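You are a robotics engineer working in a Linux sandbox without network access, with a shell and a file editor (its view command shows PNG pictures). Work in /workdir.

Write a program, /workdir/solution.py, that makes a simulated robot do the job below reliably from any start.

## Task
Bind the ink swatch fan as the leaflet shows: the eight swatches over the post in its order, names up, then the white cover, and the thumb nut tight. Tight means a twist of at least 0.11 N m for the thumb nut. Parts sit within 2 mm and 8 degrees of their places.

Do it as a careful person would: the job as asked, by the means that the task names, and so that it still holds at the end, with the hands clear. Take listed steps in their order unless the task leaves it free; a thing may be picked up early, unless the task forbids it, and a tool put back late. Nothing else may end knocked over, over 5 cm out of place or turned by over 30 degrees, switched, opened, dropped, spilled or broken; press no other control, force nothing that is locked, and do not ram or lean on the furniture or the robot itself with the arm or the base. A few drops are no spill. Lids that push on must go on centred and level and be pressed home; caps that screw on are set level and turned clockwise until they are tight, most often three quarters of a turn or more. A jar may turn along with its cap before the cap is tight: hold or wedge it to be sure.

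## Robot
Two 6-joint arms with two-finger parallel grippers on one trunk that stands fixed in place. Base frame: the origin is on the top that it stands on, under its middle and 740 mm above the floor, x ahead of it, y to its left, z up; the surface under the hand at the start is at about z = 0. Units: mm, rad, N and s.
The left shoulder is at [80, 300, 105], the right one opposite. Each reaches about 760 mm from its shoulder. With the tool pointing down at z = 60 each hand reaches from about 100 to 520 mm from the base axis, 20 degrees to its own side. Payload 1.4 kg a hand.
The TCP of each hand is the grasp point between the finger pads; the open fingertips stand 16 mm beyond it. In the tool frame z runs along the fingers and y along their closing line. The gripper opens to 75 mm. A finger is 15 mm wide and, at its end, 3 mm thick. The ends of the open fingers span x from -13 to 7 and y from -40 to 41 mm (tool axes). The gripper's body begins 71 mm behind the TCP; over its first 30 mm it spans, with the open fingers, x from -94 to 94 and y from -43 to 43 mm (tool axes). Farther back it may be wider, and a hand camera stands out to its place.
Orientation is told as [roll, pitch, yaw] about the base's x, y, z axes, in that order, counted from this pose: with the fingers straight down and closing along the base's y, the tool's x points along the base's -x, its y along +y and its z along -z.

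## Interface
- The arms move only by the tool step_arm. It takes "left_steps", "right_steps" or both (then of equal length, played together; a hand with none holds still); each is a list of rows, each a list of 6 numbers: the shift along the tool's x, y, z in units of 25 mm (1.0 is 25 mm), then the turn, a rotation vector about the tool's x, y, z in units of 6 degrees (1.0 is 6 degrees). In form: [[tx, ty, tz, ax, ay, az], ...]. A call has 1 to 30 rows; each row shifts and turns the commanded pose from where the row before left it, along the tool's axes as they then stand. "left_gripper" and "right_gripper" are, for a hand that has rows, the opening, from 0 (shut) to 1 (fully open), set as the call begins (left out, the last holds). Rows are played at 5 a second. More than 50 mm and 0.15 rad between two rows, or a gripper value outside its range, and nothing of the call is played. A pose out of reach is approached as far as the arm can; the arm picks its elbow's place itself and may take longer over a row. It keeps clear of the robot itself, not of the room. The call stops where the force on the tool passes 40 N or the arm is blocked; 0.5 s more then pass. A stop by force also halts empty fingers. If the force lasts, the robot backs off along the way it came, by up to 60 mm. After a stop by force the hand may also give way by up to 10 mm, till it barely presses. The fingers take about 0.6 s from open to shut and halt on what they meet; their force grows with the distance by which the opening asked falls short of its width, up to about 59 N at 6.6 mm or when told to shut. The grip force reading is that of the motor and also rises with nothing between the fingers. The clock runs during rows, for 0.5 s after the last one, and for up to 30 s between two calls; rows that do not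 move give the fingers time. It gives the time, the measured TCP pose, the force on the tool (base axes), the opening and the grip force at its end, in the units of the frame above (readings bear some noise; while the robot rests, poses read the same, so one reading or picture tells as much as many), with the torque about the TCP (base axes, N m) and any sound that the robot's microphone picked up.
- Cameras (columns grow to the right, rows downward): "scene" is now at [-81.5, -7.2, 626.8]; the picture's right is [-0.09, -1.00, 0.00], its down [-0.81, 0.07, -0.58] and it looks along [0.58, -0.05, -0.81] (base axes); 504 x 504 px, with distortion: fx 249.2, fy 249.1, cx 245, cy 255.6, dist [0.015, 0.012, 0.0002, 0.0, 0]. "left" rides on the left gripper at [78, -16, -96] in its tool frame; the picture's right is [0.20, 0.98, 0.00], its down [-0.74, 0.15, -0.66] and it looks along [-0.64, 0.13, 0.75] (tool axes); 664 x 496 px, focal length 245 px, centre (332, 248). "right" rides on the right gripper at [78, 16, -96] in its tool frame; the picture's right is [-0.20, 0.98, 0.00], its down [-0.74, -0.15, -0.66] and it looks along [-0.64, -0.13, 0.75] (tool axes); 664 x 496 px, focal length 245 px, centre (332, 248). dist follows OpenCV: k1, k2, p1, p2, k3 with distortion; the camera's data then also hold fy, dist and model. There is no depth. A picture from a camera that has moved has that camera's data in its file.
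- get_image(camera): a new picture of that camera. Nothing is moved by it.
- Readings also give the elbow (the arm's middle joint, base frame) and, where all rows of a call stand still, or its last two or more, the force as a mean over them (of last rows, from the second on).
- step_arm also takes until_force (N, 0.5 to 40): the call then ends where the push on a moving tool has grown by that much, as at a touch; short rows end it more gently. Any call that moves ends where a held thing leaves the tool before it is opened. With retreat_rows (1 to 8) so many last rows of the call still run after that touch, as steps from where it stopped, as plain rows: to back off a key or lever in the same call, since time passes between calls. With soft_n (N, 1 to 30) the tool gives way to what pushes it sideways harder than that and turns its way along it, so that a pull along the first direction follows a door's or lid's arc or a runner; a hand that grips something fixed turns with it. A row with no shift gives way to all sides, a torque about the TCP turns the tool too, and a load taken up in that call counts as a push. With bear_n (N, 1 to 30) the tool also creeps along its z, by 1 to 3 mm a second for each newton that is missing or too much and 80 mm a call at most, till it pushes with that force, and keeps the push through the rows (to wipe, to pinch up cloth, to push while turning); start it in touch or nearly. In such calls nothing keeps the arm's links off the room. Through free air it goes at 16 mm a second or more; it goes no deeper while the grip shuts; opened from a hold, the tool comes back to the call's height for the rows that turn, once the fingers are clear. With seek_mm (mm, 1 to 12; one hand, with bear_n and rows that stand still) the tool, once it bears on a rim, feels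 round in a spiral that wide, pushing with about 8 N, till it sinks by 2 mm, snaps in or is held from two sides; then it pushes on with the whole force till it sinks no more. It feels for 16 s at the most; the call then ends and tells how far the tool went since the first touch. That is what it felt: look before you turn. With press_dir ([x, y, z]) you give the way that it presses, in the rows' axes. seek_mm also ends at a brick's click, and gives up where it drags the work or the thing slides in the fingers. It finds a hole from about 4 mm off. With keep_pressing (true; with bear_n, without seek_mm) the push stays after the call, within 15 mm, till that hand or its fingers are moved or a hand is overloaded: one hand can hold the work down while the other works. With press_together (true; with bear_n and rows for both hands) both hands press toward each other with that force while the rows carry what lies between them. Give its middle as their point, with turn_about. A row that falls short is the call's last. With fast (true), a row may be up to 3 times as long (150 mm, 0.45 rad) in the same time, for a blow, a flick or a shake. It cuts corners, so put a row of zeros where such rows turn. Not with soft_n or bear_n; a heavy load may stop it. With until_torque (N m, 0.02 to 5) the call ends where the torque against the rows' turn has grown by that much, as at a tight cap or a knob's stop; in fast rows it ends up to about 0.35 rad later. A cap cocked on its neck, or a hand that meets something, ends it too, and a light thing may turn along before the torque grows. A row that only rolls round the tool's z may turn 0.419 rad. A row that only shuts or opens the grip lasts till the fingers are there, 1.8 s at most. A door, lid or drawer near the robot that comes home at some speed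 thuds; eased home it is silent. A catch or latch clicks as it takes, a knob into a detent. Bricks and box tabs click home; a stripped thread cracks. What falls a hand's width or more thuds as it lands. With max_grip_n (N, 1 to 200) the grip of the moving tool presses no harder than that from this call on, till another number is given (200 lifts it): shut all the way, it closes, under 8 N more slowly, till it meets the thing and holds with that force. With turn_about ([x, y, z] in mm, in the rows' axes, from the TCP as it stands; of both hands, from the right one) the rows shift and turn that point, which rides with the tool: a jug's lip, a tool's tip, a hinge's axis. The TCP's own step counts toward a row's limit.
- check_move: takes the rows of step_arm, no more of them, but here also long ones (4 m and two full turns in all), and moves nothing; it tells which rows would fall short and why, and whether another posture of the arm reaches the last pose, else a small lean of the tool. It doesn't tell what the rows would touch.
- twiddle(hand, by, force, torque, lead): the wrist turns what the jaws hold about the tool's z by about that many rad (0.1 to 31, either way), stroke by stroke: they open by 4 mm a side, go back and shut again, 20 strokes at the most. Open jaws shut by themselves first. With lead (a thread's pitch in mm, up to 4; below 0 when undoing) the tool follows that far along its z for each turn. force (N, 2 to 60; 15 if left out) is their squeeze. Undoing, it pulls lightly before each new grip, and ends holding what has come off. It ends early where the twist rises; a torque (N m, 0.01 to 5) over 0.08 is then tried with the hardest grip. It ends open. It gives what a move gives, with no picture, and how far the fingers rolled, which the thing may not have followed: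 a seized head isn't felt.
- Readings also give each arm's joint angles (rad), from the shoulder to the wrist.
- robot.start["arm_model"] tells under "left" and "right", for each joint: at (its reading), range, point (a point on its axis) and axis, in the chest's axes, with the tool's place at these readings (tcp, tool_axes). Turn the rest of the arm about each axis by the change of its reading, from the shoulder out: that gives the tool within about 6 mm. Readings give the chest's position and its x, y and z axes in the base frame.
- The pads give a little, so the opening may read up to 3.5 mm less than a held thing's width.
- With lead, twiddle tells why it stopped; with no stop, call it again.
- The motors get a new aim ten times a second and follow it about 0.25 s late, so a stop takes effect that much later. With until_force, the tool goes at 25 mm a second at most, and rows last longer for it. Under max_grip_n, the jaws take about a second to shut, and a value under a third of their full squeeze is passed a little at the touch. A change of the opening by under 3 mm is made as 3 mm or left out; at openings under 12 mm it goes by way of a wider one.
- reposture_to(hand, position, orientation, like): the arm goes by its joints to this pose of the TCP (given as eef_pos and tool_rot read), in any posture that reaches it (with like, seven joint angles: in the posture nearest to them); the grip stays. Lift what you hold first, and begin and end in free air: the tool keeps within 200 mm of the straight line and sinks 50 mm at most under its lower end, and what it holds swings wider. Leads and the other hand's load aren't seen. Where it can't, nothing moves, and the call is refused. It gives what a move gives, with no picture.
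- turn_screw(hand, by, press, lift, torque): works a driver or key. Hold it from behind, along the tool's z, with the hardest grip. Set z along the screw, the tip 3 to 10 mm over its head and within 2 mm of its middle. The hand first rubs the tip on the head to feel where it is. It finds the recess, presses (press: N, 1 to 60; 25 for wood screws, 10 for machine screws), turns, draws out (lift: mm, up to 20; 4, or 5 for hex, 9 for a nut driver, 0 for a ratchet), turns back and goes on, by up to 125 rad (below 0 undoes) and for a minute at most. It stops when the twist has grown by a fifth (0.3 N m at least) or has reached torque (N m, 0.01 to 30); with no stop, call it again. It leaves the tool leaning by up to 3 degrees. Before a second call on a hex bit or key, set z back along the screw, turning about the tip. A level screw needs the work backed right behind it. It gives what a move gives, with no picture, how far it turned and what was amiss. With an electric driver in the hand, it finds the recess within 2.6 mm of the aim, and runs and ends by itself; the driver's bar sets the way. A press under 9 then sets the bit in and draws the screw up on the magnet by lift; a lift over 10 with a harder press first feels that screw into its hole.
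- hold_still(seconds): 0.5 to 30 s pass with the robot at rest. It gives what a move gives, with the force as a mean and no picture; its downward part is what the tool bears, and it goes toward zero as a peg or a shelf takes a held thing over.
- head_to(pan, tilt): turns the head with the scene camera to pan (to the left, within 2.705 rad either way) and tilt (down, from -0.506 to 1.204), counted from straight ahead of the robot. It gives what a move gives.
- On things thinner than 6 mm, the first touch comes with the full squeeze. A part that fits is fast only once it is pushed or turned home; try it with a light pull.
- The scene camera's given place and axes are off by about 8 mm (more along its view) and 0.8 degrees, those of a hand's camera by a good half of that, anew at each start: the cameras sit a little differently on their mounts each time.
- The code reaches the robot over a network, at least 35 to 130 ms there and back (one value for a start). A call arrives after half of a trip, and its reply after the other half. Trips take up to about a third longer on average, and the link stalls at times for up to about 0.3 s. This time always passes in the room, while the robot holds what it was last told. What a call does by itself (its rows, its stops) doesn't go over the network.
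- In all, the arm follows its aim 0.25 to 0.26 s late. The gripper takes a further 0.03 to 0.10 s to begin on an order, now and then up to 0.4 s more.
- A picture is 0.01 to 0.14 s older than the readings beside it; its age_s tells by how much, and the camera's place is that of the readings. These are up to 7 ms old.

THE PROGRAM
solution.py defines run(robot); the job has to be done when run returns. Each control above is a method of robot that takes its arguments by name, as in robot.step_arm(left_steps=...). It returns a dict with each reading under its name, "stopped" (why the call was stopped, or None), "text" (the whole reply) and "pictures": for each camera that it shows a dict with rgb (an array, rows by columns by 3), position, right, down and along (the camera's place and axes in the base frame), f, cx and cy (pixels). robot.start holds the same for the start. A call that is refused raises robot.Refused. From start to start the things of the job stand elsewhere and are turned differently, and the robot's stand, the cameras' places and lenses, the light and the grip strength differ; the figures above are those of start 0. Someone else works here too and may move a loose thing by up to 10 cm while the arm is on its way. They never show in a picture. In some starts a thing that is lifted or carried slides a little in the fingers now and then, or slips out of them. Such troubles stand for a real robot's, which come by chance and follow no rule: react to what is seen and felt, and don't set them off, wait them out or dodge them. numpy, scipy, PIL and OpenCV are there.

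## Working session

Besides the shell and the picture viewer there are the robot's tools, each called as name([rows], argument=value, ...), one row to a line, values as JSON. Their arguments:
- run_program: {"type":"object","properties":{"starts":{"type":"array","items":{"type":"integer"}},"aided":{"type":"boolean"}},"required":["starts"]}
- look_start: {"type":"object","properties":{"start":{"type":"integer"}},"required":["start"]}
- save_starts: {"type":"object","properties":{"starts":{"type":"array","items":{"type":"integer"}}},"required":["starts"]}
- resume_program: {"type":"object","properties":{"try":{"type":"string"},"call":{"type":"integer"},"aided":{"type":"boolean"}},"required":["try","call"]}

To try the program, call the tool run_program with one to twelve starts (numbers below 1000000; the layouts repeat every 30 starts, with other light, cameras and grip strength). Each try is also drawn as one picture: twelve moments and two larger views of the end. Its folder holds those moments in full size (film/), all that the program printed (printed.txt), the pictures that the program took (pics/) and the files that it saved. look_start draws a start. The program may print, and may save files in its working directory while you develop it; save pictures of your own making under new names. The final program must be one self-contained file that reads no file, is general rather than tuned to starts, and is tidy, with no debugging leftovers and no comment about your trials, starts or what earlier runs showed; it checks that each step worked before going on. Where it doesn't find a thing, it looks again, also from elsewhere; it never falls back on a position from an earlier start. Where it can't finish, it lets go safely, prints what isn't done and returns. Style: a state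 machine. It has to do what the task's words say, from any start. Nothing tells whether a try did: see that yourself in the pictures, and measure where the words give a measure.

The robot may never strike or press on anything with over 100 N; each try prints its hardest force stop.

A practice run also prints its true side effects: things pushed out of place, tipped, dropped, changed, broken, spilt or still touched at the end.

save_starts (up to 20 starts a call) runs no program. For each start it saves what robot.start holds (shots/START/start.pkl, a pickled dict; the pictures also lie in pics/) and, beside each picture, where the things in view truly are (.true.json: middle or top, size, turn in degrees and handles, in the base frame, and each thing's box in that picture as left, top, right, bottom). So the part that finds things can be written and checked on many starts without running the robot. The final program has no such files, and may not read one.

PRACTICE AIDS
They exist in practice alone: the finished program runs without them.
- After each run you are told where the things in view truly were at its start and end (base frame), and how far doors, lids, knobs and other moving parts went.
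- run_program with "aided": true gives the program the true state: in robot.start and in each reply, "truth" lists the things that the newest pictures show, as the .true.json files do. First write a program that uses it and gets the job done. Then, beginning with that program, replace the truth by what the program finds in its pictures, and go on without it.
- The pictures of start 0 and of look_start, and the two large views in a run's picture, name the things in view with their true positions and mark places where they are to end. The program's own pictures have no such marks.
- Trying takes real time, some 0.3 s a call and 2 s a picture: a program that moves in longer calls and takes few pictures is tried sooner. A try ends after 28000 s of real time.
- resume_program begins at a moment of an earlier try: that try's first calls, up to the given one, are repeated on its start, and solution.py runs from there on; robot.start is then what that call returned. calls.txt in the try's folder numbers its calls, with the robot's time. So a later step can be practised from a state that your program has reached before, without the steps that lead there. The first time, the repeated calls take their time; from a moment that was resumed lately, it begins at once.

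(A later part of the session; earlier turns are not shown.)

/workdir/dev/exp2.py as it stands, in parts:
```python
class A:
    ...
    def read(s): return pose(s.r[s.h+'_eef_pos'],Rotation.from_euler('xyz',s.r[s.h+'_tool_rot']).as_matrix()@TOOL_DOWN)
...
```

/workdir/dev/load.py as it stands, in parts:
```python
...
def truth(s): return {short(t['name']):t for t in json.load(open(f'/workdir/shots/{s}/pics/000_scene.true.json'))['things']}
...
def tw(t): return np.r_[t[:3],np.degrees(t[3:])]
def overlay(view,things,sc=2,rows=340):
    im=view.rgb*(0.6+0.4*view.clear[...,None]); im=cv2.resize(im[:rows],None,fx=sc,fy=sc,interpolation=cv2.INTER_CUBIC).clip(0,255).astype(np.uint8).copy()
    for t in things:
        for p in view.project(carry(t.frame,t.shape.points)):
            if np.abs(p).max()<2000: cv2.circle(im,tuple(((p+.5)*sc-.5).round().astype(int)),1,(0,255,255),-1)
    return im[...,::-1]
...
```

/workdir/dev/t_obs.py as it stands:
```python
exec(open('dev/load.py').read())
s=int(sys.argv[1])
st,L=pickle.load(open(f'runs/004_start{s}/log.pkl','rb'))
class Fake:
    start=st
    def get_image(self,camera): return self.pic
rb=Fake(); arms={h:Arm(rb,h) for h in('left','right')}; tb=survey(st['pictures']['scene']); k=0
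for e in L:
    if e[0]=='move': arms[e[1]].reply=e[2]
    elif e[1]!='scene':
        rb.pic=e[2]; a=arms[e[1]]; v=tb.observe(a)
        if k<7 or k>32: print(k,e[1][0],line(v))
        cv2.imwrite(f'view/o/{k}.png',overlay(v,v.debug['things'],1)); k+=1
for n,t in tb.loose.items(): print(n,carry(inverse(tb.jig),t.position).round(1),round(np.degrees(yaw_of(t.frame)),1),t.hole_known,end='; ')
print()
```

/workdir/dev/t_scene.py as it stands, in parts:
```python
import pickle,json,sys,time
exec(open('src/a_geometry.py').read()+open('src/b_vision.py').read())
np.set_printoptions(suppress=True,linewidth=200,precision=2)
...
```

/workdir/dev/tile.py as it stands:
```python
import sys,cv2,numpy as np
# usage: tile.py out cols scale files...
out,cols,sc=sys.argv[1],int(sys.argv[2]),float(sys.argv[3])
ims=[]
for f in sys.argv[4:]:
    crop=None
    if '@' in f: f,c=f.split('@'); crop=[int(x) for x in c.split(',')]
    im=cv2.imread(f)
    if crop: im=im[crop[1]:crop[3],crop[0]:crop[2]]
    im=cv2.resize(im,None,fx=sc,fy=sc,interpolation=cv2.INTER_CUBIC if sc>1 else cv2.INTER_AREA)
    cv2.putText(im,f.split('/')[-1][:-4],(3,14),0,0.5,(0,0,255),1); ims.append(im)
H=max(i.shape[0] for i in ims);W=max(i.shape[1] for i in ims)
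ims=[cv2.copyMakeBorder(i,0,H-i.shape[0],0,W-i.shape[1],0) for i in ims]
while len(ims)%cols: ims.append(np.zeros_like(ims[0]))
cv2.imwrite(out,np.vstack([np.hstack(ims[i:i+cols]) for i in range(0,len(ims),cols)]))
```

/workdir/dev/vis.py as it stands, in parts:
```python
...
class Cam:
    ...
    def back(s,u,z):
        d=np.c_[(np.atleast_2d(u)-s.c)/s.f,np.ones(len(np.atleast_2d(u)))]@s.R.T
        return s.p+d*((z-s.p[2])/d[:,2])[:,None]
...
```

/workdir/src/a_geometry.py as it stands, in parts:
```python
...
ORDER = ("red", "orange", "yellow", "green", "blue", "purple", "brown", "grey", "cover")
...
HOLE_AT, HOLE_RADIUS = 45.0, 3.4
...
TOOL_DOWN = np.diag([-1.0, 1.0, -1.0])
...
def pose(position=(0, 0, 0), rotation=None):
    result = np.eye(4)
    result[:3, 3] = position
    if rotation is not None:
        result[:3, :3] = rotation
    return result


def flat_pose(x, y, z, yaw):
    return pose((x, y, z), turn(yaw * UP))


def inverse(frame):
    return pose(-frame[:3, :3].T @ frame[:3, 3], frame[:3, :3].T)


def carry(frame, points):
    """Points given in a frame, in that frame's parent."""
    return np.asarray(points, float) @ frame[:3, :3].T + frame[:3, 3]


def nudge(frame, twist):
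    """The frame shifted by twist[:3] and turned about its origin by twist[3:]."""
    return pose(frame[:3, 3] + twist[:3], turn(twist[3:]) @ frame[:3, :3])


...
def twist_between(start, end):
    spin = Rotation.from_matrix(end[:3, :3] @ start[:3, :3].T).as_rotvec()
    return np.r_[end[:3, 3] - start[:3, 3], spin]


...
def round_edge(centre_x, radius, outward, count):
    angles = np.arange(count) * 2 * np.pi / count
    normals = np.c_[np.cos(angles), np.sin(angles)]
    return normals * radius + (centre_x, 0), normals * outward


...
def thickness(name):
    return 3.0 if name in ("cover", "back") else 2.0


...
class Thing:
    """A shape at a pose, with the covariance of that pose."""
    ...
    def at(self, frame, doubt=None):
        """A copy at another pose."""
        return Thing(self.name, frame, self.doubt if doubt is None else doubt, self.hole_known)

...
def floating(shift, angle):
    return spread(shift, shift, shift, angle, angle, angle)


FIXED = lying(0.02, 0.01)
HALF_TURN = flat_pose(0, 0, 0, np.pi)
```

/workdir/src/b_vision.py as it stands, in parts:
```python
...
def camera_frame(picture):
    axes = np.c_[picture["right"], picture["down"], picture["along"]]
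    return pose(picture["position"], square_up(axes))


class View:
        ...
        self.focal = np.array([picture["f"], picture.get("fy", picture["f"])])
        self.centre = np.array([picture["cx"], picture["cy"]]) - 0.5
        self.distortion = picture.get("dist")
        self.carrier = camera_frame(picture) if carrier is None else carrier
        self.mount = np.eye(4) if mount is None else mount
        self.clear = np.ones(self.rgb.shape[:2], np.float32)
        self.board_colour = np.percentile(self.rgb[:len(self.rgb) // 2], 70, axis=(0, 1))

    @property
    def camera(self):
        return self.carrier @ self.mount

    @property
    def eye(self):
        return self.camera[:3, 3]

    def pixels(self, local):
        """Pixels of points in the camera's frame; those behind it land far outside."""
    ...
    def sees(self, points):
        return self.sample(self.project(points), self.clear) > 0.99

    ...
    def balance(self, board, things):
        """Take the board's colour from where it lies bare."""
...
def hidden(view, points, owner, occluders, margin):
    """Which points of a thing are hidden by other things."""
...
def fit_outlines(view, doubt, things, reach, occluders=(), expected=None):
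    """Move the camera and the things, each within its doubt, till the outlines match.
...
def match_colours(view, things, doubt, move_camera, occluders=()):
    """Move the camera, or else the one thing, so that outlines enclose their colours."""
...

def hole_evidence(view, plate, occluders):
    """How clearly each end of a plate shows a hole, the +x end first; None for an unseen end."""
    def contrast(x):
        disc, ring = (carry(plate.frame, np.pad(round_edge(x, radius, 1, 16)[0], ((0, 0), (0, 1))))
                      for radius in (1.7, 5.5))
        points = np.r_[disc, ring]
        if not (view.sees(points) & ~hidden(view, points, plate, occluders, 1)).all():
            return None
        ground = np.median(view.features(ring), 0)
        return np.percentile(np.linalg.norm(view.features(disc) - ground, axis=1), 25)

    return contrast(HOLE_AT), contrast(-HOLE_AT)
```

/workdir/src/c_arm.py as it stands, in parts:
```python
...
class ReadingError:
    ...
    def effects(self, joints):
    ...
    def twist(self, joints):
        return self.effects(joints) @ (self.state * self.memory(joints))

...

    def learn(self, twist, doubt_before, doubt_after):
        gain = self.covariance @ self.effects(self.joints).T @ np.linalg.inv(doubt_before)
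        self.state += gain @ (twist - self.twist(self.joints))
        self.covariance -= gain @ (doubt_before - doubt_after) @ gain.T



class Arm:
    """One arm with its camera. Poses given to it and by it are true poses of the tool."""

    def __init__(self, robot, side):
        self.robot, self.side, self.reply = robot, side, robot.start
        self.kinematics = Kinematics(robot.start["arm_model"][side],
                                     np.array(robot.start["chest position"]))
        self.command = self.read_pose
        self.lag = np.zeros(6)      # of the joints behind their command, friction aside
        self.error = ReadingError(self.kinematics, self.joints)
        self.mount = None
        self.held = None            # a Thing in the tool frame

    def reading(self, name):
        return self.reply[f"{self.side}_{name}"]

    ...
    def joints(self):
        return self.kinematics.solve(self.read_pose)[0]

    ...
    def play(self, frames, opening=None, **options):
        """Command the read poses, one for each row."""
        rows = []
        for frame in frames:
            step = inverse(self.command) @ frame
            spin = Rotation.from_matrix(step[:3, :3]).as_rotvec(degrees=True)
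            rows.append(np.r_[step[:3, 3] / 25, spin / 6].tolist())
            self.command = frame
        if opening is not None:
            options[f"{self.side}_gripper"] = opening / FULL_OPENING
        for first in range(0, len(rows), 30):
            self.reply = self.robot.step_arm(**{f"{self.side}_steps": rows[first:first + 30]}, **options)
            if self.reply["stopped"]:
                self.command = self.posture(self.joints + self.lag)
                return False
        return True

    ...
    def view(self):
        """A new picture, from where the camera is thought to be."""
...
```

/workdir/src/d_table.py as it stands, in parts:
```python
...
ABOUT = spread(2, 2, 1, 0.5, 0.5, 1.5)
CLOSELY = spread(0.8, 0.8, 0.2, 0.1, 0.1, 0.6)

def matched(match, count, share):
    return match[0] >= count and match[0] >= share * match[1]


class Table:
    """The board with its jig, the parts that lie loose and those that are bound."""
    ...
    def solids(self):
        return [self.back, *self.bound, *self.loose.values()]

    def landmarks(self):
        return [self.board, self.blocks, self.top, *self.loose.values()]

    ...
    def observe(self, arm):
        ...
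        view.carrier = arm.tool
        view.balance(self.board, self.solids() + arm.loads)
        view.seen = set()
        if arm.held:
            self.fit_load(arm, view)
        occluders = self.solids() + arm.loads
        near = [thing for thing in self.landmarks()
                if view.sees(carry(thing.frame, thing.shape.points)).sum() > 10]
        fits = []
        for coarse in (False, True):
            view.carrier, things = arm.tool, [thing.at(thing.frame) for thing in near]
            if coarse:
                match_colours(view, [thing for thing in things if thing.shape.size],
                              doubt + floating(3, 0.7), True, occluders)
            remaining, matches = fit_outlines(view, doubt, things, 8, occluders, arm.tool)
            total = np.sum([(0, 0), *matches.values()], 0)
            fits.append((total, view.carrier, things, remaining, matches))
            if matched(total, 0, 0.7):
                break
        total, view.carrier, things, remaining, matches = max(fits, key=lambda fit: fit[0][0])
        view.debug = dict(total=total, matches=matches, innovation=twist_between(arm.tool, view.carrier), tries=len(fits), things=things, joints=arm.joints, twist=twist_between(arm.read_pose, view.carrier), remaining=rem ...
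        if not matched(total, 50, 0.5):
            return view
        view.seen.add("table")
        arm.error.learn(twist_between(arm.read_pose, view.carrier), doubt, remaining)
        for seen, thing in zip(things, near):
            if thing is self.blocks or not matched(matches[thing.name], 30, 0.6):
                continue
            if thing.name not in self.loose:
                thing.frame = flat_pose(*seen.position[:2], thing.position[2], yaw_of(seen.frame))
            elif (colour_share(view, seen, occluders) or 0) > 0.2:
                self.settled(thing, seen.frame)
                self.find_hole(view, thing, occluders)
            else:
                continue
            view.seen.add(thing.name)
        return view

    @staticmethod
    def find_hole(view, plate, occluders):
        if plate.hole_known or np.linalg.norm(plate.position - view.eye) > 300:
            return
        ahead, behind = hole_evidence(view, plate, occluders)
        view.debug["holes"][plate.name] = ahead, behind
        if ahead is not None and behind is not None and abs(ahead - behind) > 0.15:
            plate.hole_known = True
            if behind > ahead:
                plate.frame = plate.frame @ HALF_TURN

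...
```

```bash
cd /workdir; python3 dev/tile.py view/t.png 2 2.2 view/o/37.png@200,0,620,300 view/o/38.png@200,0,620,300 view/o/36.png@200,0,620,300 view/o/39.png@200,0,620,300; python3 - <<'E'
import pickle,numpy as np
st,L=pickle.load(open('runs/004_start18/log.pkl','rb'))
for e in L[-24:]:
    if e[0]=='move': h=e[1]; r=e[2]; print(h,r[h+'_eef_pos'],r[h+'_tool_rot'],r[h+'_ft_force'],r[h+'_joint angles'],r['stopped'],e[3][0])
    else: print('pic',e[1],e[2]['pictures'][e[1]].get('age_s'),np.round(e[2]['pictures'][e[1]]['position'],1))
E
```

```text
right [330.1, -200.5, 107.4] [0.002, 0.009, 0.007] [4.4, 0.9, 1.1] [0.305, 0.229, 0.0, 1.641, 1.281, 1.567, 0.298] None [ 330. -200.  110.]
pic right 0.024 [ 251.5 -185.4  204.8]
right [338.4, -164.8, 82.8] [0.007, -0.001, 0.003] [-3.0, -1.9, 0.5] [0.394, 0.302, 0.0, 1.644, 1.19, 1.564, 0.391] None [ 340. -165.   80.]
pic right 0.02 [ 258.8 -150.7  179.4]
right [340.9, -165.9, 78.5] [0.0, -0.255, 1.04] [4.3, 1.6, 1.7] [0.447, 0.106, 0.0, 1.883, 0.941, 1.429, -0.579] None [ 340. -165.   80.]
pic right 0.044 [ 275.2 -244.9  152. ]
right [338.7, -164.3, 80.0] [0.005, -0.003, -0.682] [-2.7, 0.0, 0.4] [0.332, 0.232, 0.0, 1.744, 1.159, 1.571, 1.016] None [ 340. -165.   80.]
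pic right 0.03 [ 286.8 -103.1  176.5]
right [488.2, -283.6, 82.0] [-0.004, 0.003, 0.003] [-4.7, -0.4, -0.4] [0.037, 0.901, 0.0, 0.698, 1.546, 1.574, 0.031] None [ 493. -286.   80.]
pic right 0.047 [ 411.2 -268.2  180.1]
right [503.0, -283.1, 51.0] [-0.002, -0.012, 0.003] [-4.1, 0.9, 0.7] [0.037, 0.948, 0.0, 0.733, 1.449, 1.574, 0.031] None [ 503. -286.   45.]
pic right 0.023 [ 422.7 -267.9  146.7]
right [478.6, -285.9, 37.6] [0.007, -0.588, -0.003] [4.2, 0.7, -1.5] [0.037, 0.267, 0.0, 1.941, 0.346, 1.587, 0.033] None [ 483. -286.   45.]
pic right 0.049 [ 356.9 -270.4   72.9]
right [249.6, -203.4, 127.2] [-0.005, 0.005, 0.0] [-3.7, -0.3, -3.3] [0.394, -0.066, 0.0, 1.883, 1.333, 1.574, 0.394] None [ 250. -200.  130.]
right [220.7, -61.2, 130.7] [-0.002, -1.044, 1.564] [2.0, -0.8, 2.3] [0.634, -0.494, 0.0, 2.438, 0.398, 0.806, -0.593] None [220. -60. 130.]
left [218.0, 44.0, 126.2] [-0.023, -0.007, -0.034] [-2.9, 4.9, -1.8] [0.901, 0.19, 0.0, 1.611, 1.318, 1.562, 0.866] None [220.  40. 130.]
pic right 0.05 [ 202.  -184.9  111.7]
pic left 0.036 [138.6  32.2 222.8]
left [218.3, 44.0, 126.6] [-0.024, -0.009, -0.034] [-1.6, 1.5, -0.9] [0.901, 0.19, 0.0, 1.609, 1.319, 1.56, 0.866] None [220.  40. 130.]
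pic left 0.019 [138.6  32.2 223.5]
left [218.4, 43.9, 126.6] [-0.024, -0.009, -0.034] [-1.3, 2.6, -0.9] [0.901, 0.19, 0.0, 1.609, 1.319, 1.56, 0.866] None [220.  40. 130.]
pic left 0.022 [138.6  32.1 223.5]
pic right 0.037 [ 201.9 -184.8  111.6]
```

View /workdir/view/t.png

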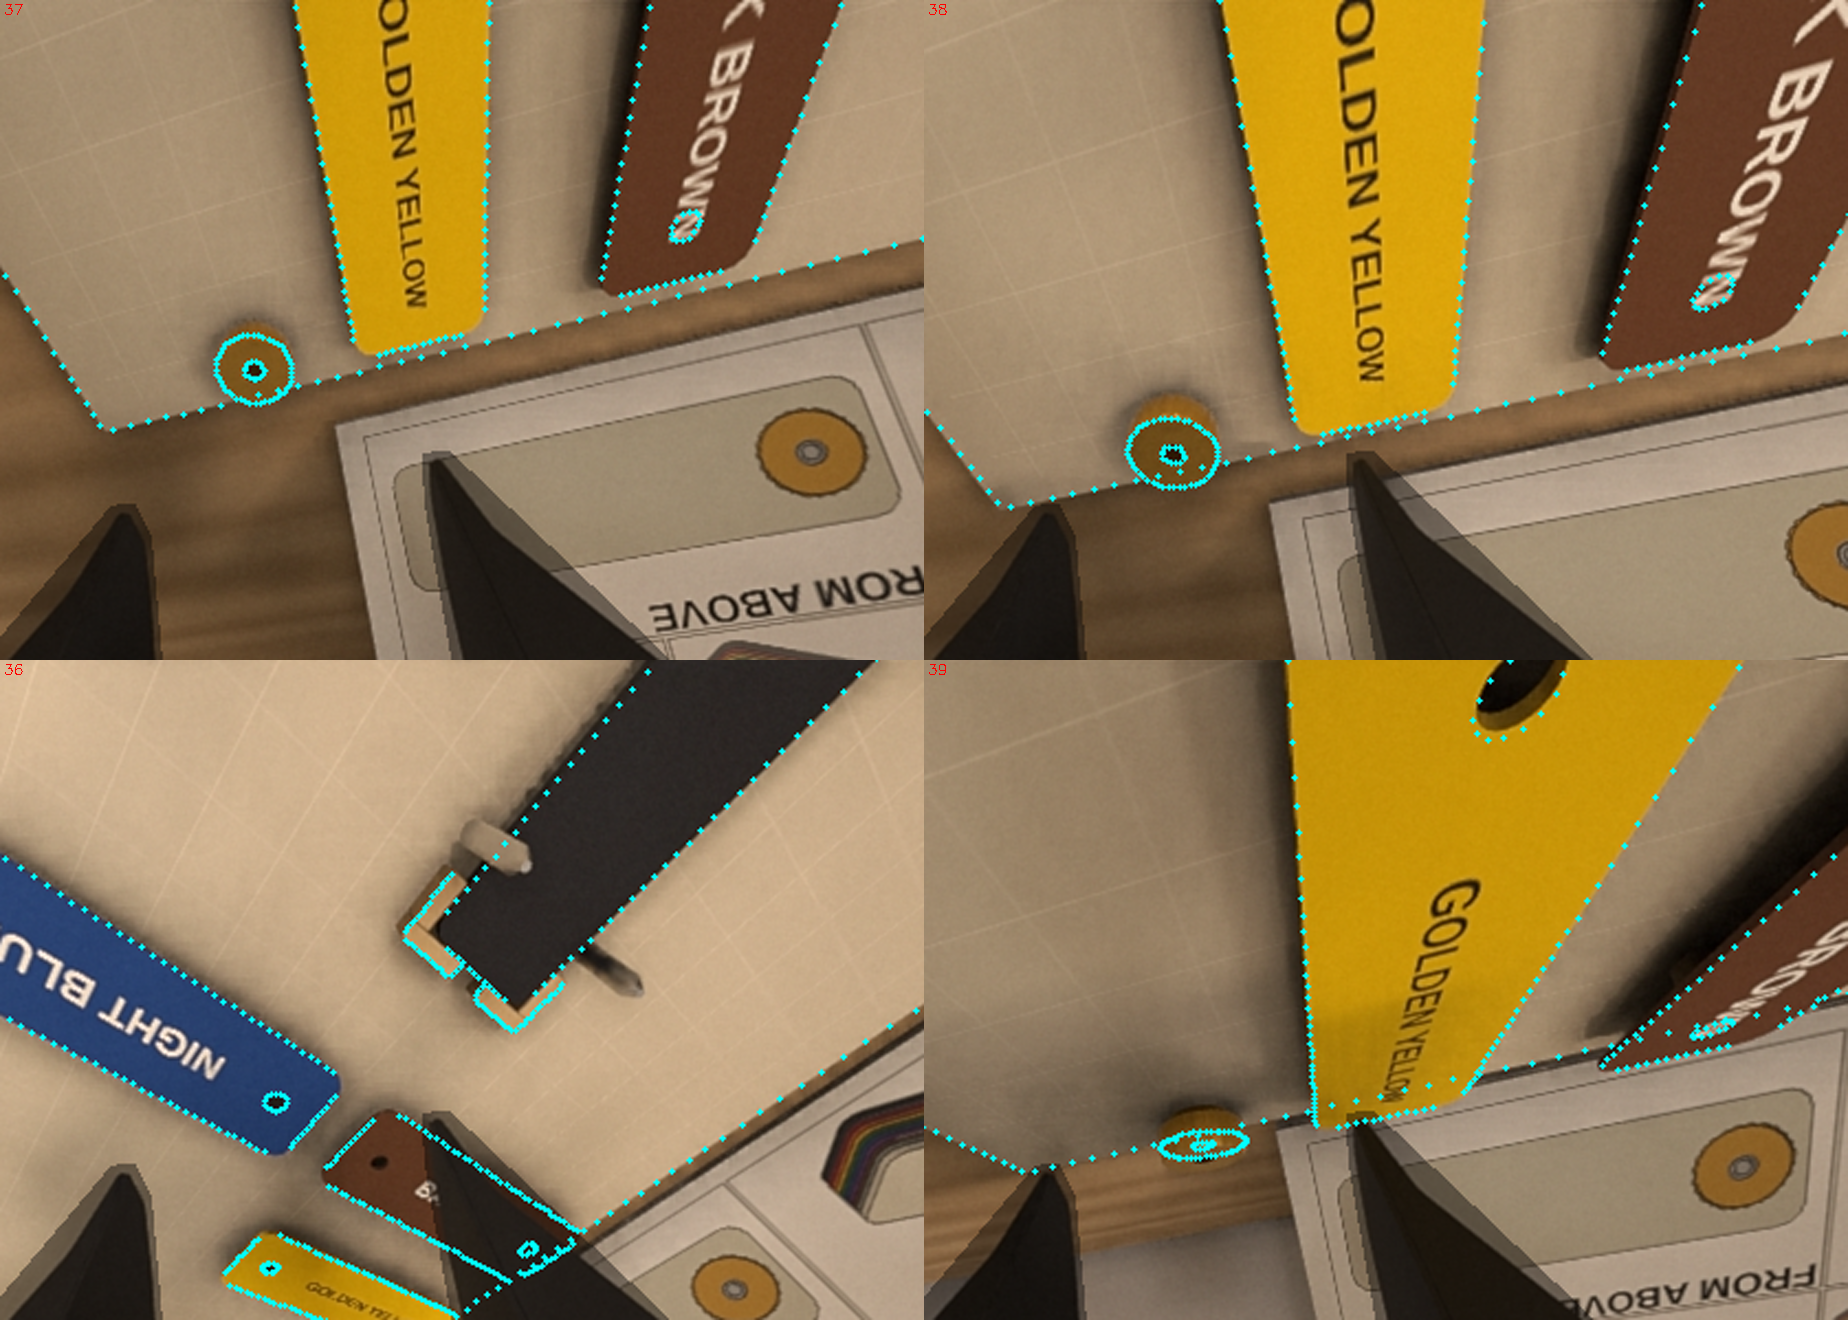

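```bash
cd /workdir; cat > dev/truefit.py <<'E'
exec(open('/workdir/dev/load.py').read())
def true_things(s):
    T=truth(s%30); b=T['back']['centre']; tb=Table(flat_pose(b[0],b[1],19,np.pi/2)); tb.board.doubt=FIXED; tb.back.doubt=FIXED
    for n in ORDER: t=T[n]; tb.loose[n]=Thing(n,flat_pose(*t['centre'][:2],19+thickness(n),np.radians(t['yaw']+180)),FIXED,True)
    return tb
def best_fit(view,tb,starts):
    out=[]; c0=view.carrier
    for c in starts:
        view.carrier=c; th=[t.at(t.frame) for t in tb.landmarks()]
        for k in range(2): rem,m=fit_outlines(view,floating(20,6),th,12,tb.solids(),c0)
        out.append((np.sum(list(m.values()),0),view.carrier,rem,th))
    return max(out,key=lambda o:o[0][0]/max(o[0][1],1))
if __name__=='__main__':
  for s in (18,0,15):
    st,L=pickle.load(open(f'runs/004_start{s}/log.pkl','rb'))
    class Fake:
        start=st
        def get_image(self,camera): return self.pic
    rb=Fake(); arms={h:Arm(rb,h) for h in('left','right')}; tb=true_things(s); k=0; last={}
    for e in L:
        if e[0]=='move': arms[e[1]].reply=e[2]
        elif e[1]!='scene':
            k+=1
            if 7<k<33 or k>42: continue
            rb.pic=e[2]; a=arms[e[1]]; v=a.view(); v.balance(tb.board,tb.solids()); S=[]
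            for q in range(3):
                v.carrier=nudge(a.read_pose,last.get(e[1],np.zeros(6))*q/2); match_colours(v,tb.solids(),floating(10,3),True,tb.solids()); S.append(v.carrier)
            v.carrier=a.read_pose; tot,c,rem,th=best_fit(v,tb,S); last[e[1]]=twist_between(a.read_pose,c)
            print(s,k-1,e[1][0],a.joints.round(2),tw(last[e[1]]).round(1),tot,tw(np.sqrt(np.diag(rem))).round(2))
            v.carrier=c; cv2.imwrite(f'view/o/{s}_{k-1}.png',overlay(v,th,1))
E
python3 dev/truefit.py
```

```text
18 0 l [0.42 0.29 1.56 1.3  1.56 0.41] [ 0.3  0.7  1.  -0.3  0.2 -0.5] [763 790] [0.1  0.08 0.08 0.04 0.05 0.02]
18 1 l [0.53 0.02 1.87 1.26 1.56 0.53] [ 0.   0.9  0.4 -0.1  0.1 -0.5] [726 767] [0.12 0.1  0.17 0.03 0.07 0.02]
18 2 l [ 0.44  0.27  1.67  1.03  1.56 -0.08] [-0.7  0.1  0.9 -0.1  0.3 -0.9] [ 910 1001] [0.08 0.04 0.07 0.02 0.04 0.02]
18 3 l [0.33 0.36 1.58 1.2  1.58 1.02] [-0.6  0.3  1.3 -0.1  0.2 -0.8] [585 605] [0.08 0.07 0.07 0.06 0.04 0.02]
18 4 l [0.57 0.49 1.39 1.26 1.57 0.58] [ 1.1  2.  -0.1  0.1  0.1 -0.6] [720 775] [0.07 0.05 0.05 0.02 0.04 0.02]
18 5 l [ 0.72  0.47  1.43  1.25  1.57 -0.83] [ 0.7  1.2 -0.9  0.2  0.8 -0.4] [536 565] [0.08 0.08 0.08 0.08 0.05 0.02]
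18 6 l [ 0.73  0.51  1.29  1.16  1.39 -0.82] [ 1.1  2.7 -0.7  0.3  0.5 -0.7] [637 727] [0.09 0.04 0.09 0.03 0.04 0.02]
18 32 l [0.76 0.87 0.72 1.53 1.56 0.02] [-0.6  0.7 -2.3  0.3  0.6 -0.9] [584 640] [0.08 0.07 0.06 0.03 0.05 0.02]
18 33 r [0.31 0.23 1.64 1.28 1.57 0.3 ] [-1.   6.   0.5  0.4 -4.9 -3.1] [599 645] [0.11 0.08 0.11 0.03 0.06 0.02]
18 34 r [0.39 0.3  1.64 1.19 1.56 0.39] [-1.4  6.6  0.5  0.9 -4.9 -3.1] [537 594] [0.08 0.06 0.09 0.03 0.05 0.02]
18 35 r [ 0.45  0.11  1.88  0.94  1.43 -0.58] [-4.1  6.2  4.4  1.2 -3.7 -3.1] [764 863] [0.09 0.05 0.07 0.02 0.04 0.02]
18 36 r [0.33 0.23 1.74 1.16 1.57 1.01] [-0.2  5.8  1.8  0.5 -5.1 -2.9] [421 458] [0.11 0.09 0.11 0.06 0.06 0.03]
18 37 r [0.04 0.9  0.7  1.54 1.57 0.03] [ 7.7  3.8 13.6 -0.3 -8.8 -3. ] [162 170] [0.6  0.15 0.29 0.1  0.29 0.08]
18 38 r [0.04 0.95 0.73 1.45 1.57 0.03] [-2.4  3.3  1.7 -0.6 -4.9 -2.9] [145 160] [0.27 0.1  0.2  0.07 0.17 0.08]
18 39 r [0.04 0.27 1.94 0.34 1.59 0.03] [-7.8  2.1  5.9  1.3 -3.4 -2.1] [160 174] [0.12 0.08 0.12 0.06 0.08 0.07]
18 40 r [ 0.63 -0.49  2.44  0.4   0.81 -0.59] [-10.4   4.5   7.7   1.6  -1.2  -2. ] [654 840] [0.22 0.44 0.19 0.04 0.04 0.07]
18 41 l [0.9  0.19 1.61 1.32 1.56 0.87] [ 0.8  1.9 -0.8  0.3  0.2 -0.6] [698 860] [0.13 0.16 0.13 0.03 0.06 0.03]
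0 0 l [0.54 0.36 1.45 1.33 1.56 0.53] [-2.2 -5.1  2.1 -3.1 -1.8 -1.1] [617 661] [0.13 0.1  0.09 0.05 0.06 0.03]
0 1 l [0.68 0.13 1.75 1.27 1.56 0.68] [-3.9 -6.9  2.1 -3.4 -1.2 -1.1] [841 908] [0.1  0.08 0.1  0.03 0.05 0.02]
0 2 l [0.64 0.21 1.75 1.01 1.59 0.12] [-4.2 -7.4  3.6 -3.  -1.4 -1.6] [831 960] [0.09 0.04 0.06 0.02 0.04 0.02]
0 3 l [0.52 0.27 1.7  1.17 1.57 1.21] [-3.5 -5.9  3.7 -2.9 -2.1 -1.4] [580 624] [0.09 0.08 0.07 0.05 0.04 0.02]
0 4 l [0.75 0.44 1.45 1.24 1.57 0.76] [-3.7 -6.3  2.2 -3.3 -1.1 -1.1] [679 738] [0.08 0.06 0.06 0.02 0.05 0.02]
0 5 l [ 0.91  0.48  1.42  1.25  1.57 -0.66] [-5.3 -9.2 -0.1 -2.8 -0.  -0.9] [514 598] [0.08 0.07 0.08 0.07 0.05 0.02]
0 6 l [ 0.9   0.51  1.29  1.14  1.42 -0.65] [-5.9 -8.9  3.2 -2.8 -0.8 -1.7] [576 657] [0.12 0.05 0.1  0.03 0.05 0.03]
0 32 l [0.91 0.87 0.71 1.53 1.56 0.15] [-6.4 -8.3 -0.2 -3.2 -0.2 -1.5] [533 588] [0.09 0.08 0.06 0.03 0.04 0.02]
0 33 r [0.16 0.18 1.69 1.27 1.57 0.16] [ 1.6 -5.5 -0.1 -2.6  5.7 -1.1] [472 537] [0.15 0.09 0.12 0.04 0.08 0.03]
0 34 r [0.3  0.08 1.92 1.14 1.57 0.3 ] [  2.6 -10.1  -0.7  -3.5   5.5  -1.2] [521 579] [0.1  0.07 0.09 0.04 0.07 0.02]
0 35 r [ 0.35 -0.14  2.12  0.97  1.41 -0.67] [  0.  -11.   -6.5  -3.    5.6  -1.4] [630 686] [0.12 0.05 0.09 0.03 0.06 0.02]
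0 36 r [0.21 0.   2.01 1.13 1.56 0.9 ] [ 1.4 -7.4 -1.8 -3.   6.2 -0.9] [386 419] [0.12 0.08 0.12 0.06 0.08 0.03]
0 37 r [-0.1   0.4   1.52  1.22  1.57 -0.1 ] [ 1.2  3.2  1.4 -1.   5.4 -1.1] [312 325] [0.17 0.12 0.18 0.08 0.1  0.05]
0 38 r [-0.09  0.45  1.57  1.1   1.57 -0.1 ] [ 0.9  2.2  1.2 -0.9  5.8 -1.2] [258 265] [0.11 0.08 0.15 0.07 0.08 0.05]
0 39 r [-0.14 -0.13  2.32  0.34  1.49 -0.11] [  1.5   3.7 -15.2   0.6   6.2  -1.4] [238 249] [0.15 0.07 0.11 0.05 0.06 0.07]
0 40 r [ 0.63 -0.49  2.43  0.4   0.81 -0.6 ] [  7.6 -14.5 -21.2  -4.2   6.1  -1.7] [673 870] [0.14 0.32 0.11 0.04 0.04 0.05]
0 41 l [0.89 0.19 1.61 1.32 1.56 0.83] [-5.9 -7.6  2.6 -3.6 -0.6 -1.2] [ 881 1080] [0.11 0.1  0.12 0.03 0.05 0.02]
15 0 l [0.12 0.18 1.7  1.27 1.56 0.12] [0.3 0.8 1.4 1.3 1.3 1.8] [588 633] [0.13 0.12 0.09 0.06 0.07 0.03]
15 1 l [ 0.16 -0.13  2.    1.26  1.56  0.16] [0.9 1.2 1.  1.2 1.1 1.7] [771 794] [0.11 0.09 0.11 0.04 0.06 0.02]
15 2 l [ 0.19 -0.02  2.01  0.99  1.52 -0.32] [-0.9  1.9  1.2  1.3  1.3  1.9] [876 954] [0.09 0.04 0.07 0.02 0.04 0.02]
15 3 l [0.06 0.09 1.91 1.14 1.57 0.75] [1.2 0.5 1.  0.9 1.1 1.4] [599 621] [0.08 0.07 0.07 0.05 0.04 0.02]
15 4 l [0.38 0.14 1.86 1.14 1.57 0.4 ] [1.9 2.7 0.7 1.6 0.7 1.9] [730 802] [0.07 0.05 0.06 0.03 0.04 0.02]
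15 5 l [ 0.58  0.09  1.91  1.14  1.57 -0.98] [0.8 3.7 0.9 2.2 0.2 1.7] [560 600] [0.09 0.09 0.08 0.08 0.05 0.02]
15 6 l [ 0.6   0.12  1.81  1.06  1.36 -0.95] [0.6 5.3 0.  2.6 0.7 1.6] [611 705] [0.1  0.05 0.1  0.03 0.05 0.02]
15 32 l [ 0.66  0.37  1.52  1.25  1.57 -0.05] [1.5 2.1 0.5 2.1 0.3 1.4] [669 719] [0.08 0.07 0.05 0.02 0.04 0.02]
15 33 r [0.56 0.38 1.43 1.34 1.57 0.56] [ 0.5  1.4  1.2 -0.4 -2.5  2.1] [462 531] [0.15 0.1  0.13 0.04 0.09 0.03]
15 34 r [0.7  0.36 1.59 1.21 1.56 0.7 ] [ 1.2  0.7  0.1 -0.2 -2.6  2. ] [496 541] [0.1  0.06 0.12 0.03 0.06 0.03]
15 35 r [ 0.79  0.16  1.82  0.91  1.51 -0.24] [ 1.7  1.4  1.9 -0.3 -2.1  1.8] [669 777] [0.1  0.05 0.07 0.03 0.04 0.02]
15 36 r [0.67 0.25 1.71 1.17 1.57 1.35] [-0.9  1.5  0.6 -0.7 -2.7  2.2] [421 464] [0.11 0.08 0.1  0.06 0.06 0.03]
15 37 r [0.26 0.83 0.81 1.49 1.58 0.27] [-0.6  2.3  4.5 -0.9 -3.3  1.8] [128 135] [0.61 0.17 0.39 0.12 0.39 0.07]
15 38 r [0.26 0.86 0.85 1.4  1.57 0.26] [-0.8  2.6  5.5 -0.9 -3.6  2. ] [110 117] [0.43 0.12 0.42 0.12 0.38 0.07]
15 39 r [0.33 0.25 1.94 0.38 1.76 0.28] [-3.  -0.2  4.8 -1.5 -1.7  1.2] [105 108] [0.38 0.1  0.18 0.07 0.18 0.1 ]
15 40 r [ 0.63 -0.5   2.43  0.4   0.81 -0.59] [ 0.7  0.1 -0.8 -0.3 -3.2  0.4] [ 759 1039] [0.19 0.13 0.14 0.03 0.04 0.04]
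15 41 l [0.91 0.22 1.56 1.36 1.57 0.9 ] [ 4.6  3.6 -1.9  2.  -0.3  1.7] [919 992] [0.1  0.12 0.1  0.02 0.05 0.02]
```

```bash
cd /workdir; python3 - <<'E'
b=open('src/b_vision.py').read()
i=b.index('def hole_evidence')
b=b[:i]+'''def hole_evidence(view, plate, occluders):
    """Above 0 if the plate's +x end shows a clean hole or its other end shows print."""
    def evidence(x):
        disc, inner, outer = (
            carry(plate.frame, np.pad(round_edge(x, radius, 1, 24)[0], ((0, 0), (0, 1))))
            for radius in (1.7, 5.5, 8))
        points = np.r_[disc, inner, outer]
        if not (view.sees(points) & ~hidden(view, points, plate, occluders, 1)).all():
            return 0.0
        features = view.features(points)
        contrast = np.linalg.norm(features - np.median(features[len(disc):], 0), axis=1)
        return np.percentile(contrast[:len(disc)], 25) - 1.5 * np.percentile(contrast[len(disc):], 90)

    return evidence(HOLE_AT) - evidence(-HOLE_AT)
'''
open('src/b_vision.py','w').write(b)
d=open('src/d_table.py').read()
i,j=d.index('        ahead, behind = hole_evidence'),d.index('    @staticmethod\n    def fit_load')
d=d[:i]+'''        evidence = hole_evidence(view, plate, occluders)
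        view.debug["holes"][plate.name] = evidence
        if abs(evidence) > 0.3:
            plate.hole_known = True
            if evidence < 0:
                plate.frame = plate.frame @ HALF_TURN

'''+d[j:]
i,j=d.index('        fits = []\n'),d.index('        view.debug =')
d=d[:i]+'''        fits = []
        for surprise in (0 * SURPRISE, SURPRISE):
            view.carrier, things = arm.tool, [thing.at(thing.frame) for thing in near]
            if surprise.any():
                match_colours(view, [thing for thing in things if thing.shape.size],
                              doubt + surprise, True, occluders)
            remaining, matches = fit_outlines(view, doubt + surprise, things, 8, occluders, arm.tool)
            total = np.sum([(0, 0), *matches.values()], 0)
            fits.append((total, surprise, view.carrier, things, remaining, matches))
            if matched(total, 0, 0.8):
                break
        total, surprise, view.carrier, things, remaining, matches = max(
            fits, key=lambda fit: fit[0][0] / max(fit[0][1], 1) - 0.03 * fit[1].any())
'''+d[j:]
d=d.replace("arm.error.learn(twist_between(arm.read_pose, view.carrier), doubt, remaining)","arm.error.learn(twist_between(arm.read_pose, view.carrier), doubt, surprise, remaining)")
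d=d.replace('''CLOSELY =''','''SURPRISE = floating(6, 1.5)                 # how far off a pose may be if its picture doesn't fit
CLOSELY =''')
open('src/d_table.py','w').write(d)
c=open('src/c_arm.py').read()
i,j=c.index('    def learn(self, twist'),c.index('class Arm:')
c=c[:i]+'''    def learn(self, twist, doubt, surprise, remaining):
        """Take in a measured twist; an unforeseen part of it goes to the rest that fades."""
        self.covariance[-6:, -6:] += surprise
        gain = self.covariance @ self.effects(self.joints).T @ np.linalg.inv(doubt + surprise)
        self.state += gain @ (twist - self.twist(self.joints))
        self.covariance -= gain @ (doubt + surprise - remaining) @ gain.T


'''+c[j:]
c=c.replace('''        self.robot, self.side, self.reply = robot, side, robot.start
''','''        self.robot, self.side = robot, side
        self.take(robot.start)
''')
i,j=c.index('    @property\n    def read_pose'),c.index('    @property\n    def joints')
c=c[:i]+'''    def take(self, reply):
        self.reply = reply
        spin = Rotation.from_euler("xyz", self.reading("tool_rot")).as_matrix()
        self.read_pose = pose(self.reading("eef_pos"), spin @ TOOL_DOWN)

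'''+c[j:]
c=c.replace('''            self.reply = self.robot.step_arm(**{f"{self.side}_steps": rows[first:first + 30]}, **options)''','''            self.take(self.robot.step_arm(**{f"{self.side}_steps": rows[first:first + 30]}, **options))''')
open('src/c_arm.py','w').write(c)
E
sed -i 's/arms\[e\[1\]\].reply=e\[2\]/arms[e[1]].take(e[2])/' dev/t_obs.py dev/truefit.py
python3 - <<'E'
exec(open('/workdir/dev/load.py').read())
for s in (0,18):
    st,L=pickle.load(open(f'/workdir/runs/004_start{s}/log.pkl','rb'))
    class Fake: start=st
    arms={h:Arm(Fake,h) for h in('left','right')}; M={'left':[],'right':[]}
    for e in L:
        if e[0]=='move': arms[e[1]].take(e[2])
        elif e[1]!='scene': M[e[1]].append(inverse(arms[e[1]].read_pose)@camera_frame(e[2]['pictures'][e[1]]))
    for h in M: print(h,np.median(M[h],0)[:3].round(4).tolist(),np.abs(np.array(M[h])-np.median(M[h],0))[:,:3,3].max(1).round(1))
    print(e[2]['pictures'][e[1]]['right'],e[2]['pictures'][e[1]]['position'])
E
for s in 0 18; do python3 dev/t_obs.py $s | cut -c1-50,100-; done
```

```text
left [[0.2019, -0.7381, -0.6437, 77.6806], [0.9794, 0.1526, 0.1321, -16.5239], [0.0008, -0.6571, 0.7538, -96.7784]] [0.8 0.8 0.5 1.3 0.8 0.4 0.2 0.3 0.5 0.3 0.3 0.2 0.1 0.2 0.2 0.2 0.2 0.3 0.3 0.1 0.2 0.3 0.2 0.4 0.5 0.3 0.1 0.3 0.3 0.6 0.3 0.3 0.4 0.8 0.9 0.7]
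right [[-0.2037, -0.7385, -0.6427, 79.2771], [0.979, -0.1531, -0.1343, 15.4933], [0.0009, -0.6566, 0.7543, -96.683]] [0.3 0.3 1.3 0.5 0.2 0.3 0.5 1.8 1.9]
[-0.98  0.11  0.17] [ 204.5 -184.2  113. ]
left [[0.2038, -0.7386, -0.6427, 77.6361], [0.979, 0.1523, 0.1354, -16.4133], [-0.0021, -0.6567, 0.7541, -96.8317]] [0.7 0.7 0.6 1.1 0.7 0.4 0.2 0.2 0.4 0.2 0.1 0.1 0.2 0.2 0.  0.3 0.2 0.3 0.1 0.3 0.1 0.3 0.3 0.6 0.2 0.1 0.2 0.4 0.  0.2 0.3 0.3 0.5 0.6 0.7 0.8]
right [[-0.2009, -0.7379, -0.6441, 79.0999], [0.9796, -0.1523, -0.1311, 15.8128], [-0.0007, -0.6574, 0.7536, -96.6981]] [0.3 0.8 0.9 0.5 1.9 0.6 2.6 1.9 2. ]
[-0.98  0.11  0.17] [ 201.9 -184.8  111.6]
0 l innov [-3.7  0.   2.2 -3.2 -1.9 -1.7] n2 [487  gre63/63 pur72/74 gre54/54 Hred-1.31 Hora0.48 Hgre-0.74 Hpur0.53 Hgre1.09
1 l innov [-2.1 -1.3  0.  -0.1  0.2 -0.1] n1 [764 62 gre94/97 pur73/76 bro52/52 gre101/110 
2 l innov [-1.1 -0.   0.5 -0.   0.1 -0.4] n1 [791 8 yel72/77 gre39/39 blu32/33 pur98/101 bro59/61 nut38/62 gre63/69 
3 l innov [ 0.7  2.   0.3 -0.1 -0.4 -0.1] n1 [529 89 pur95/103 gre102/107 
4 l innov [-0.3 -0.4 -1.   0.3  0.1  0.3] n1 [660 10 gre73/73 pur36/37 bro65/65 gre90/97 
5 l innov [-1.8 -1.9 -0.5  0.3  0.1  0.2] n1 [467 0/110 gre57/60 
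6 l innov [-0.7  0.4 -0.1  0.  -0.2 -0.5] n1 [587 /61 yel78/80 blu52/52 bro65/66 nut46/62 
33 r innov [-3.8 -1.5  0.2 -2.5  5.8 -1.7] n2 [487 blu80/81 bro70/81 nut7/9 Hyel-1.07
34 r innov [ 1.  -3.6 -0.2 -0.4  0.4 -0.2] n1 [52750 blu110/110 bro95/96 
35 r innov [-1.9 -0.2 -0.3  0.4 -0.1 -0. ] n1 [666110 gre56/56 blu110/110 bro63/69 nut35/62 gre30/45 
36 r innov [-0.7  3.9  1.5 -0.4  0.3  0.3] n1 [434110 bro39/39 nut29/38 
37 r innov [ 1.   7.4  0.2  0.3 -0.5 -0. ] n2 [355110 nut40/62 
38 r innov [-0.2 -0.1  0.2  0.   0.1 -0.1] n1 [295
39 r innov [-0.4  5.6 -0.7 -0.   0.2  0.2] n1 [277
40 r innov [ 3.3 -9.6 -1.6  0.1  0.2 -0.6] n2 [601/110 gre93/110 pur63/110 gre81/110 
41 l innov [-0.7  0.8  0.7 -0.3 -0.1  0.2] n1 [ 89 ora110/110 yel82/110 gre93/101 blu59/93 bro58/91 nut53/62 gre76/81 
42 l innov [-0.1  0.3 -0.   0.   0.  -0. ] n1 [ 92ra109/110 yel80/110 gre101/110 blu60/93 pur26/27 bro57/110 nut53/62 gre69/71 
43 l innov [-0.1 -0.2 -0.   0.1  0.   0. ] n1 [ 97el81/110 gre104/110 blu63/93 pur85/87 bro57/110 nut53/62 gre104/110 
44 r innov [-0.3  0.  -0.2 -0.   0.   0. ] n2 [614/110 gre95/110 pur72/110 gre79/110 
red [124.3  68.7   2. ] 179.4 True; orange [124.4 2. ] 179.5 True; green [266.1  68.7   2. ] 179.3 True; blue [-125.    68.6    2. ] -0.6 True; purple [266.  -67.7   2. ] -0.8 True; brown [-125.2  -68.2    2. ] 179.4 True; nut [-246.3  -68.6    4. ] 0.0 True; grey [195.4  68.9   2. ] -0.6 True; 
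0 l innov [ -4.1 -10.7   1.2  -0.2   0.1   0.5] n2a19/19 gre92/93 pur77/78 gre96/96 cov96/96 Hred-1.01 Hgre-1.85 Hpur0.93 Hgre1.77 Hcov-1.84
1 l innov [-0.  -2.9 -0.1  0.2  0.2  0.1] n1 [728 89 pur61/61 bro60/62 gre110/110 cov82/83 
2 l innov [-0.5  0.6  0.2  0.1  0.  -0.5] n1 [920 9 yel96/96 gre43/45 blu26/26 pur65/65 bro79/79 nut29/62 gre75/75 cov110/110 Hora0.65
3 l innov [-1.5  0.4  0.6 -0.2 -0.   0.2] n1 [590 /110 gre101/104 cov61/61 
4 l innov [ 3.8  0.1 -1.7  0.4 -0.3  0.2] n1 [742 110 gre95/95 pur30/30 bro44/45 gre97/97 cov58/58 
5 l innov [ 0.1 -0.3 -0.6 -0.2  0.7  0.3] n1 [541 /102 gre73/73 cov109/110 
6 l innov [ 2.   1.6  0.5  0.4 -0.1 -0.2] n1 [637 108 yel96/96 blu37/37 bro81/81 nut32/62 
33 r innov [ 1.5 -6.1  0.4  0.5 -4.8 -2.1] n2 [637/96 blu97/97 bro70/74 nut50/62 Hyel-0.91
34 r innov [-1.3  0.6 -0.4 -0.1 -0.2 -0.1] n1 [5593 blu97/97 bro105/110 
35 r innov [-2.6 -1.8  0.5  0.1  0.5  0.1] n1 [80969 yel110/110 gre68/78 blu104/104 bro68/89 nut49/62 gre39/64 cov31/31 
36 r innov [ 1.7 -1.2  0.3  0.2 -0.9  0.1] n1 [437/110 bro44/49 nut18/31 
37 r innov [15.5 -0.7 11.3  0.5 -3.4  0.1] n2 [204
38 r innov [-11.2  -0.6 -10.8  -0.3   2.8  -0. ] n
39 r innov [-4.5 -2.6 -6.   0.7  1.5  0.5] n2 [197
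40 r innov [-4.7 -2.5  0.2 -0.6  0.5  0.3] n1 [706/110 gre92/110 pur85/110 gre84/110 cov103/110 
41 l innov [ 0.3 -1.9  0.8  0.1 -0.1  0.2] n2 [6966/66 yel46/110 gre77/77 blu110/110 bro19/66 nut0/62 gre40/41 cov26/26 
42 l innov [-0.5  0.5 -0.2  0.  -0.   0. ] n2 [700/67 yel44/110 gre101/102 blu109/110 bro48/110 nut0/62 gre51/51 
43 l innov [-0.3 -0.1  0.   0.  -0.   0. ] n2 [ 79l43/110 gre109/110 blu110/110 pur40/40 bro47/110 nut0/62 gre95/95 
44 r innov [-0.7 -0.1 -0.1 -0.   0.   0. ] n1 [689/110 gre90/110 pur79/110 gre77/110 cov106/110 
red [124.3  68.8   2. ] -179.1 True; orange [124.32. ] -179.2 True; green [265.9  69.1   2. ] -178.9 True; blue [-125.2   68.6    2. ] 1.2 True; purple [265.8 -67.8   2. ] 1.0 True; brown [-125.9  -68.7    2. ] -178.7 True; nut [-247.4 -126.3    0.5] 0.1 True; grey [195.8  69.    2. ] 0.9 True; cover [194.5 -67.8   3. ] -179.1 True; 
```

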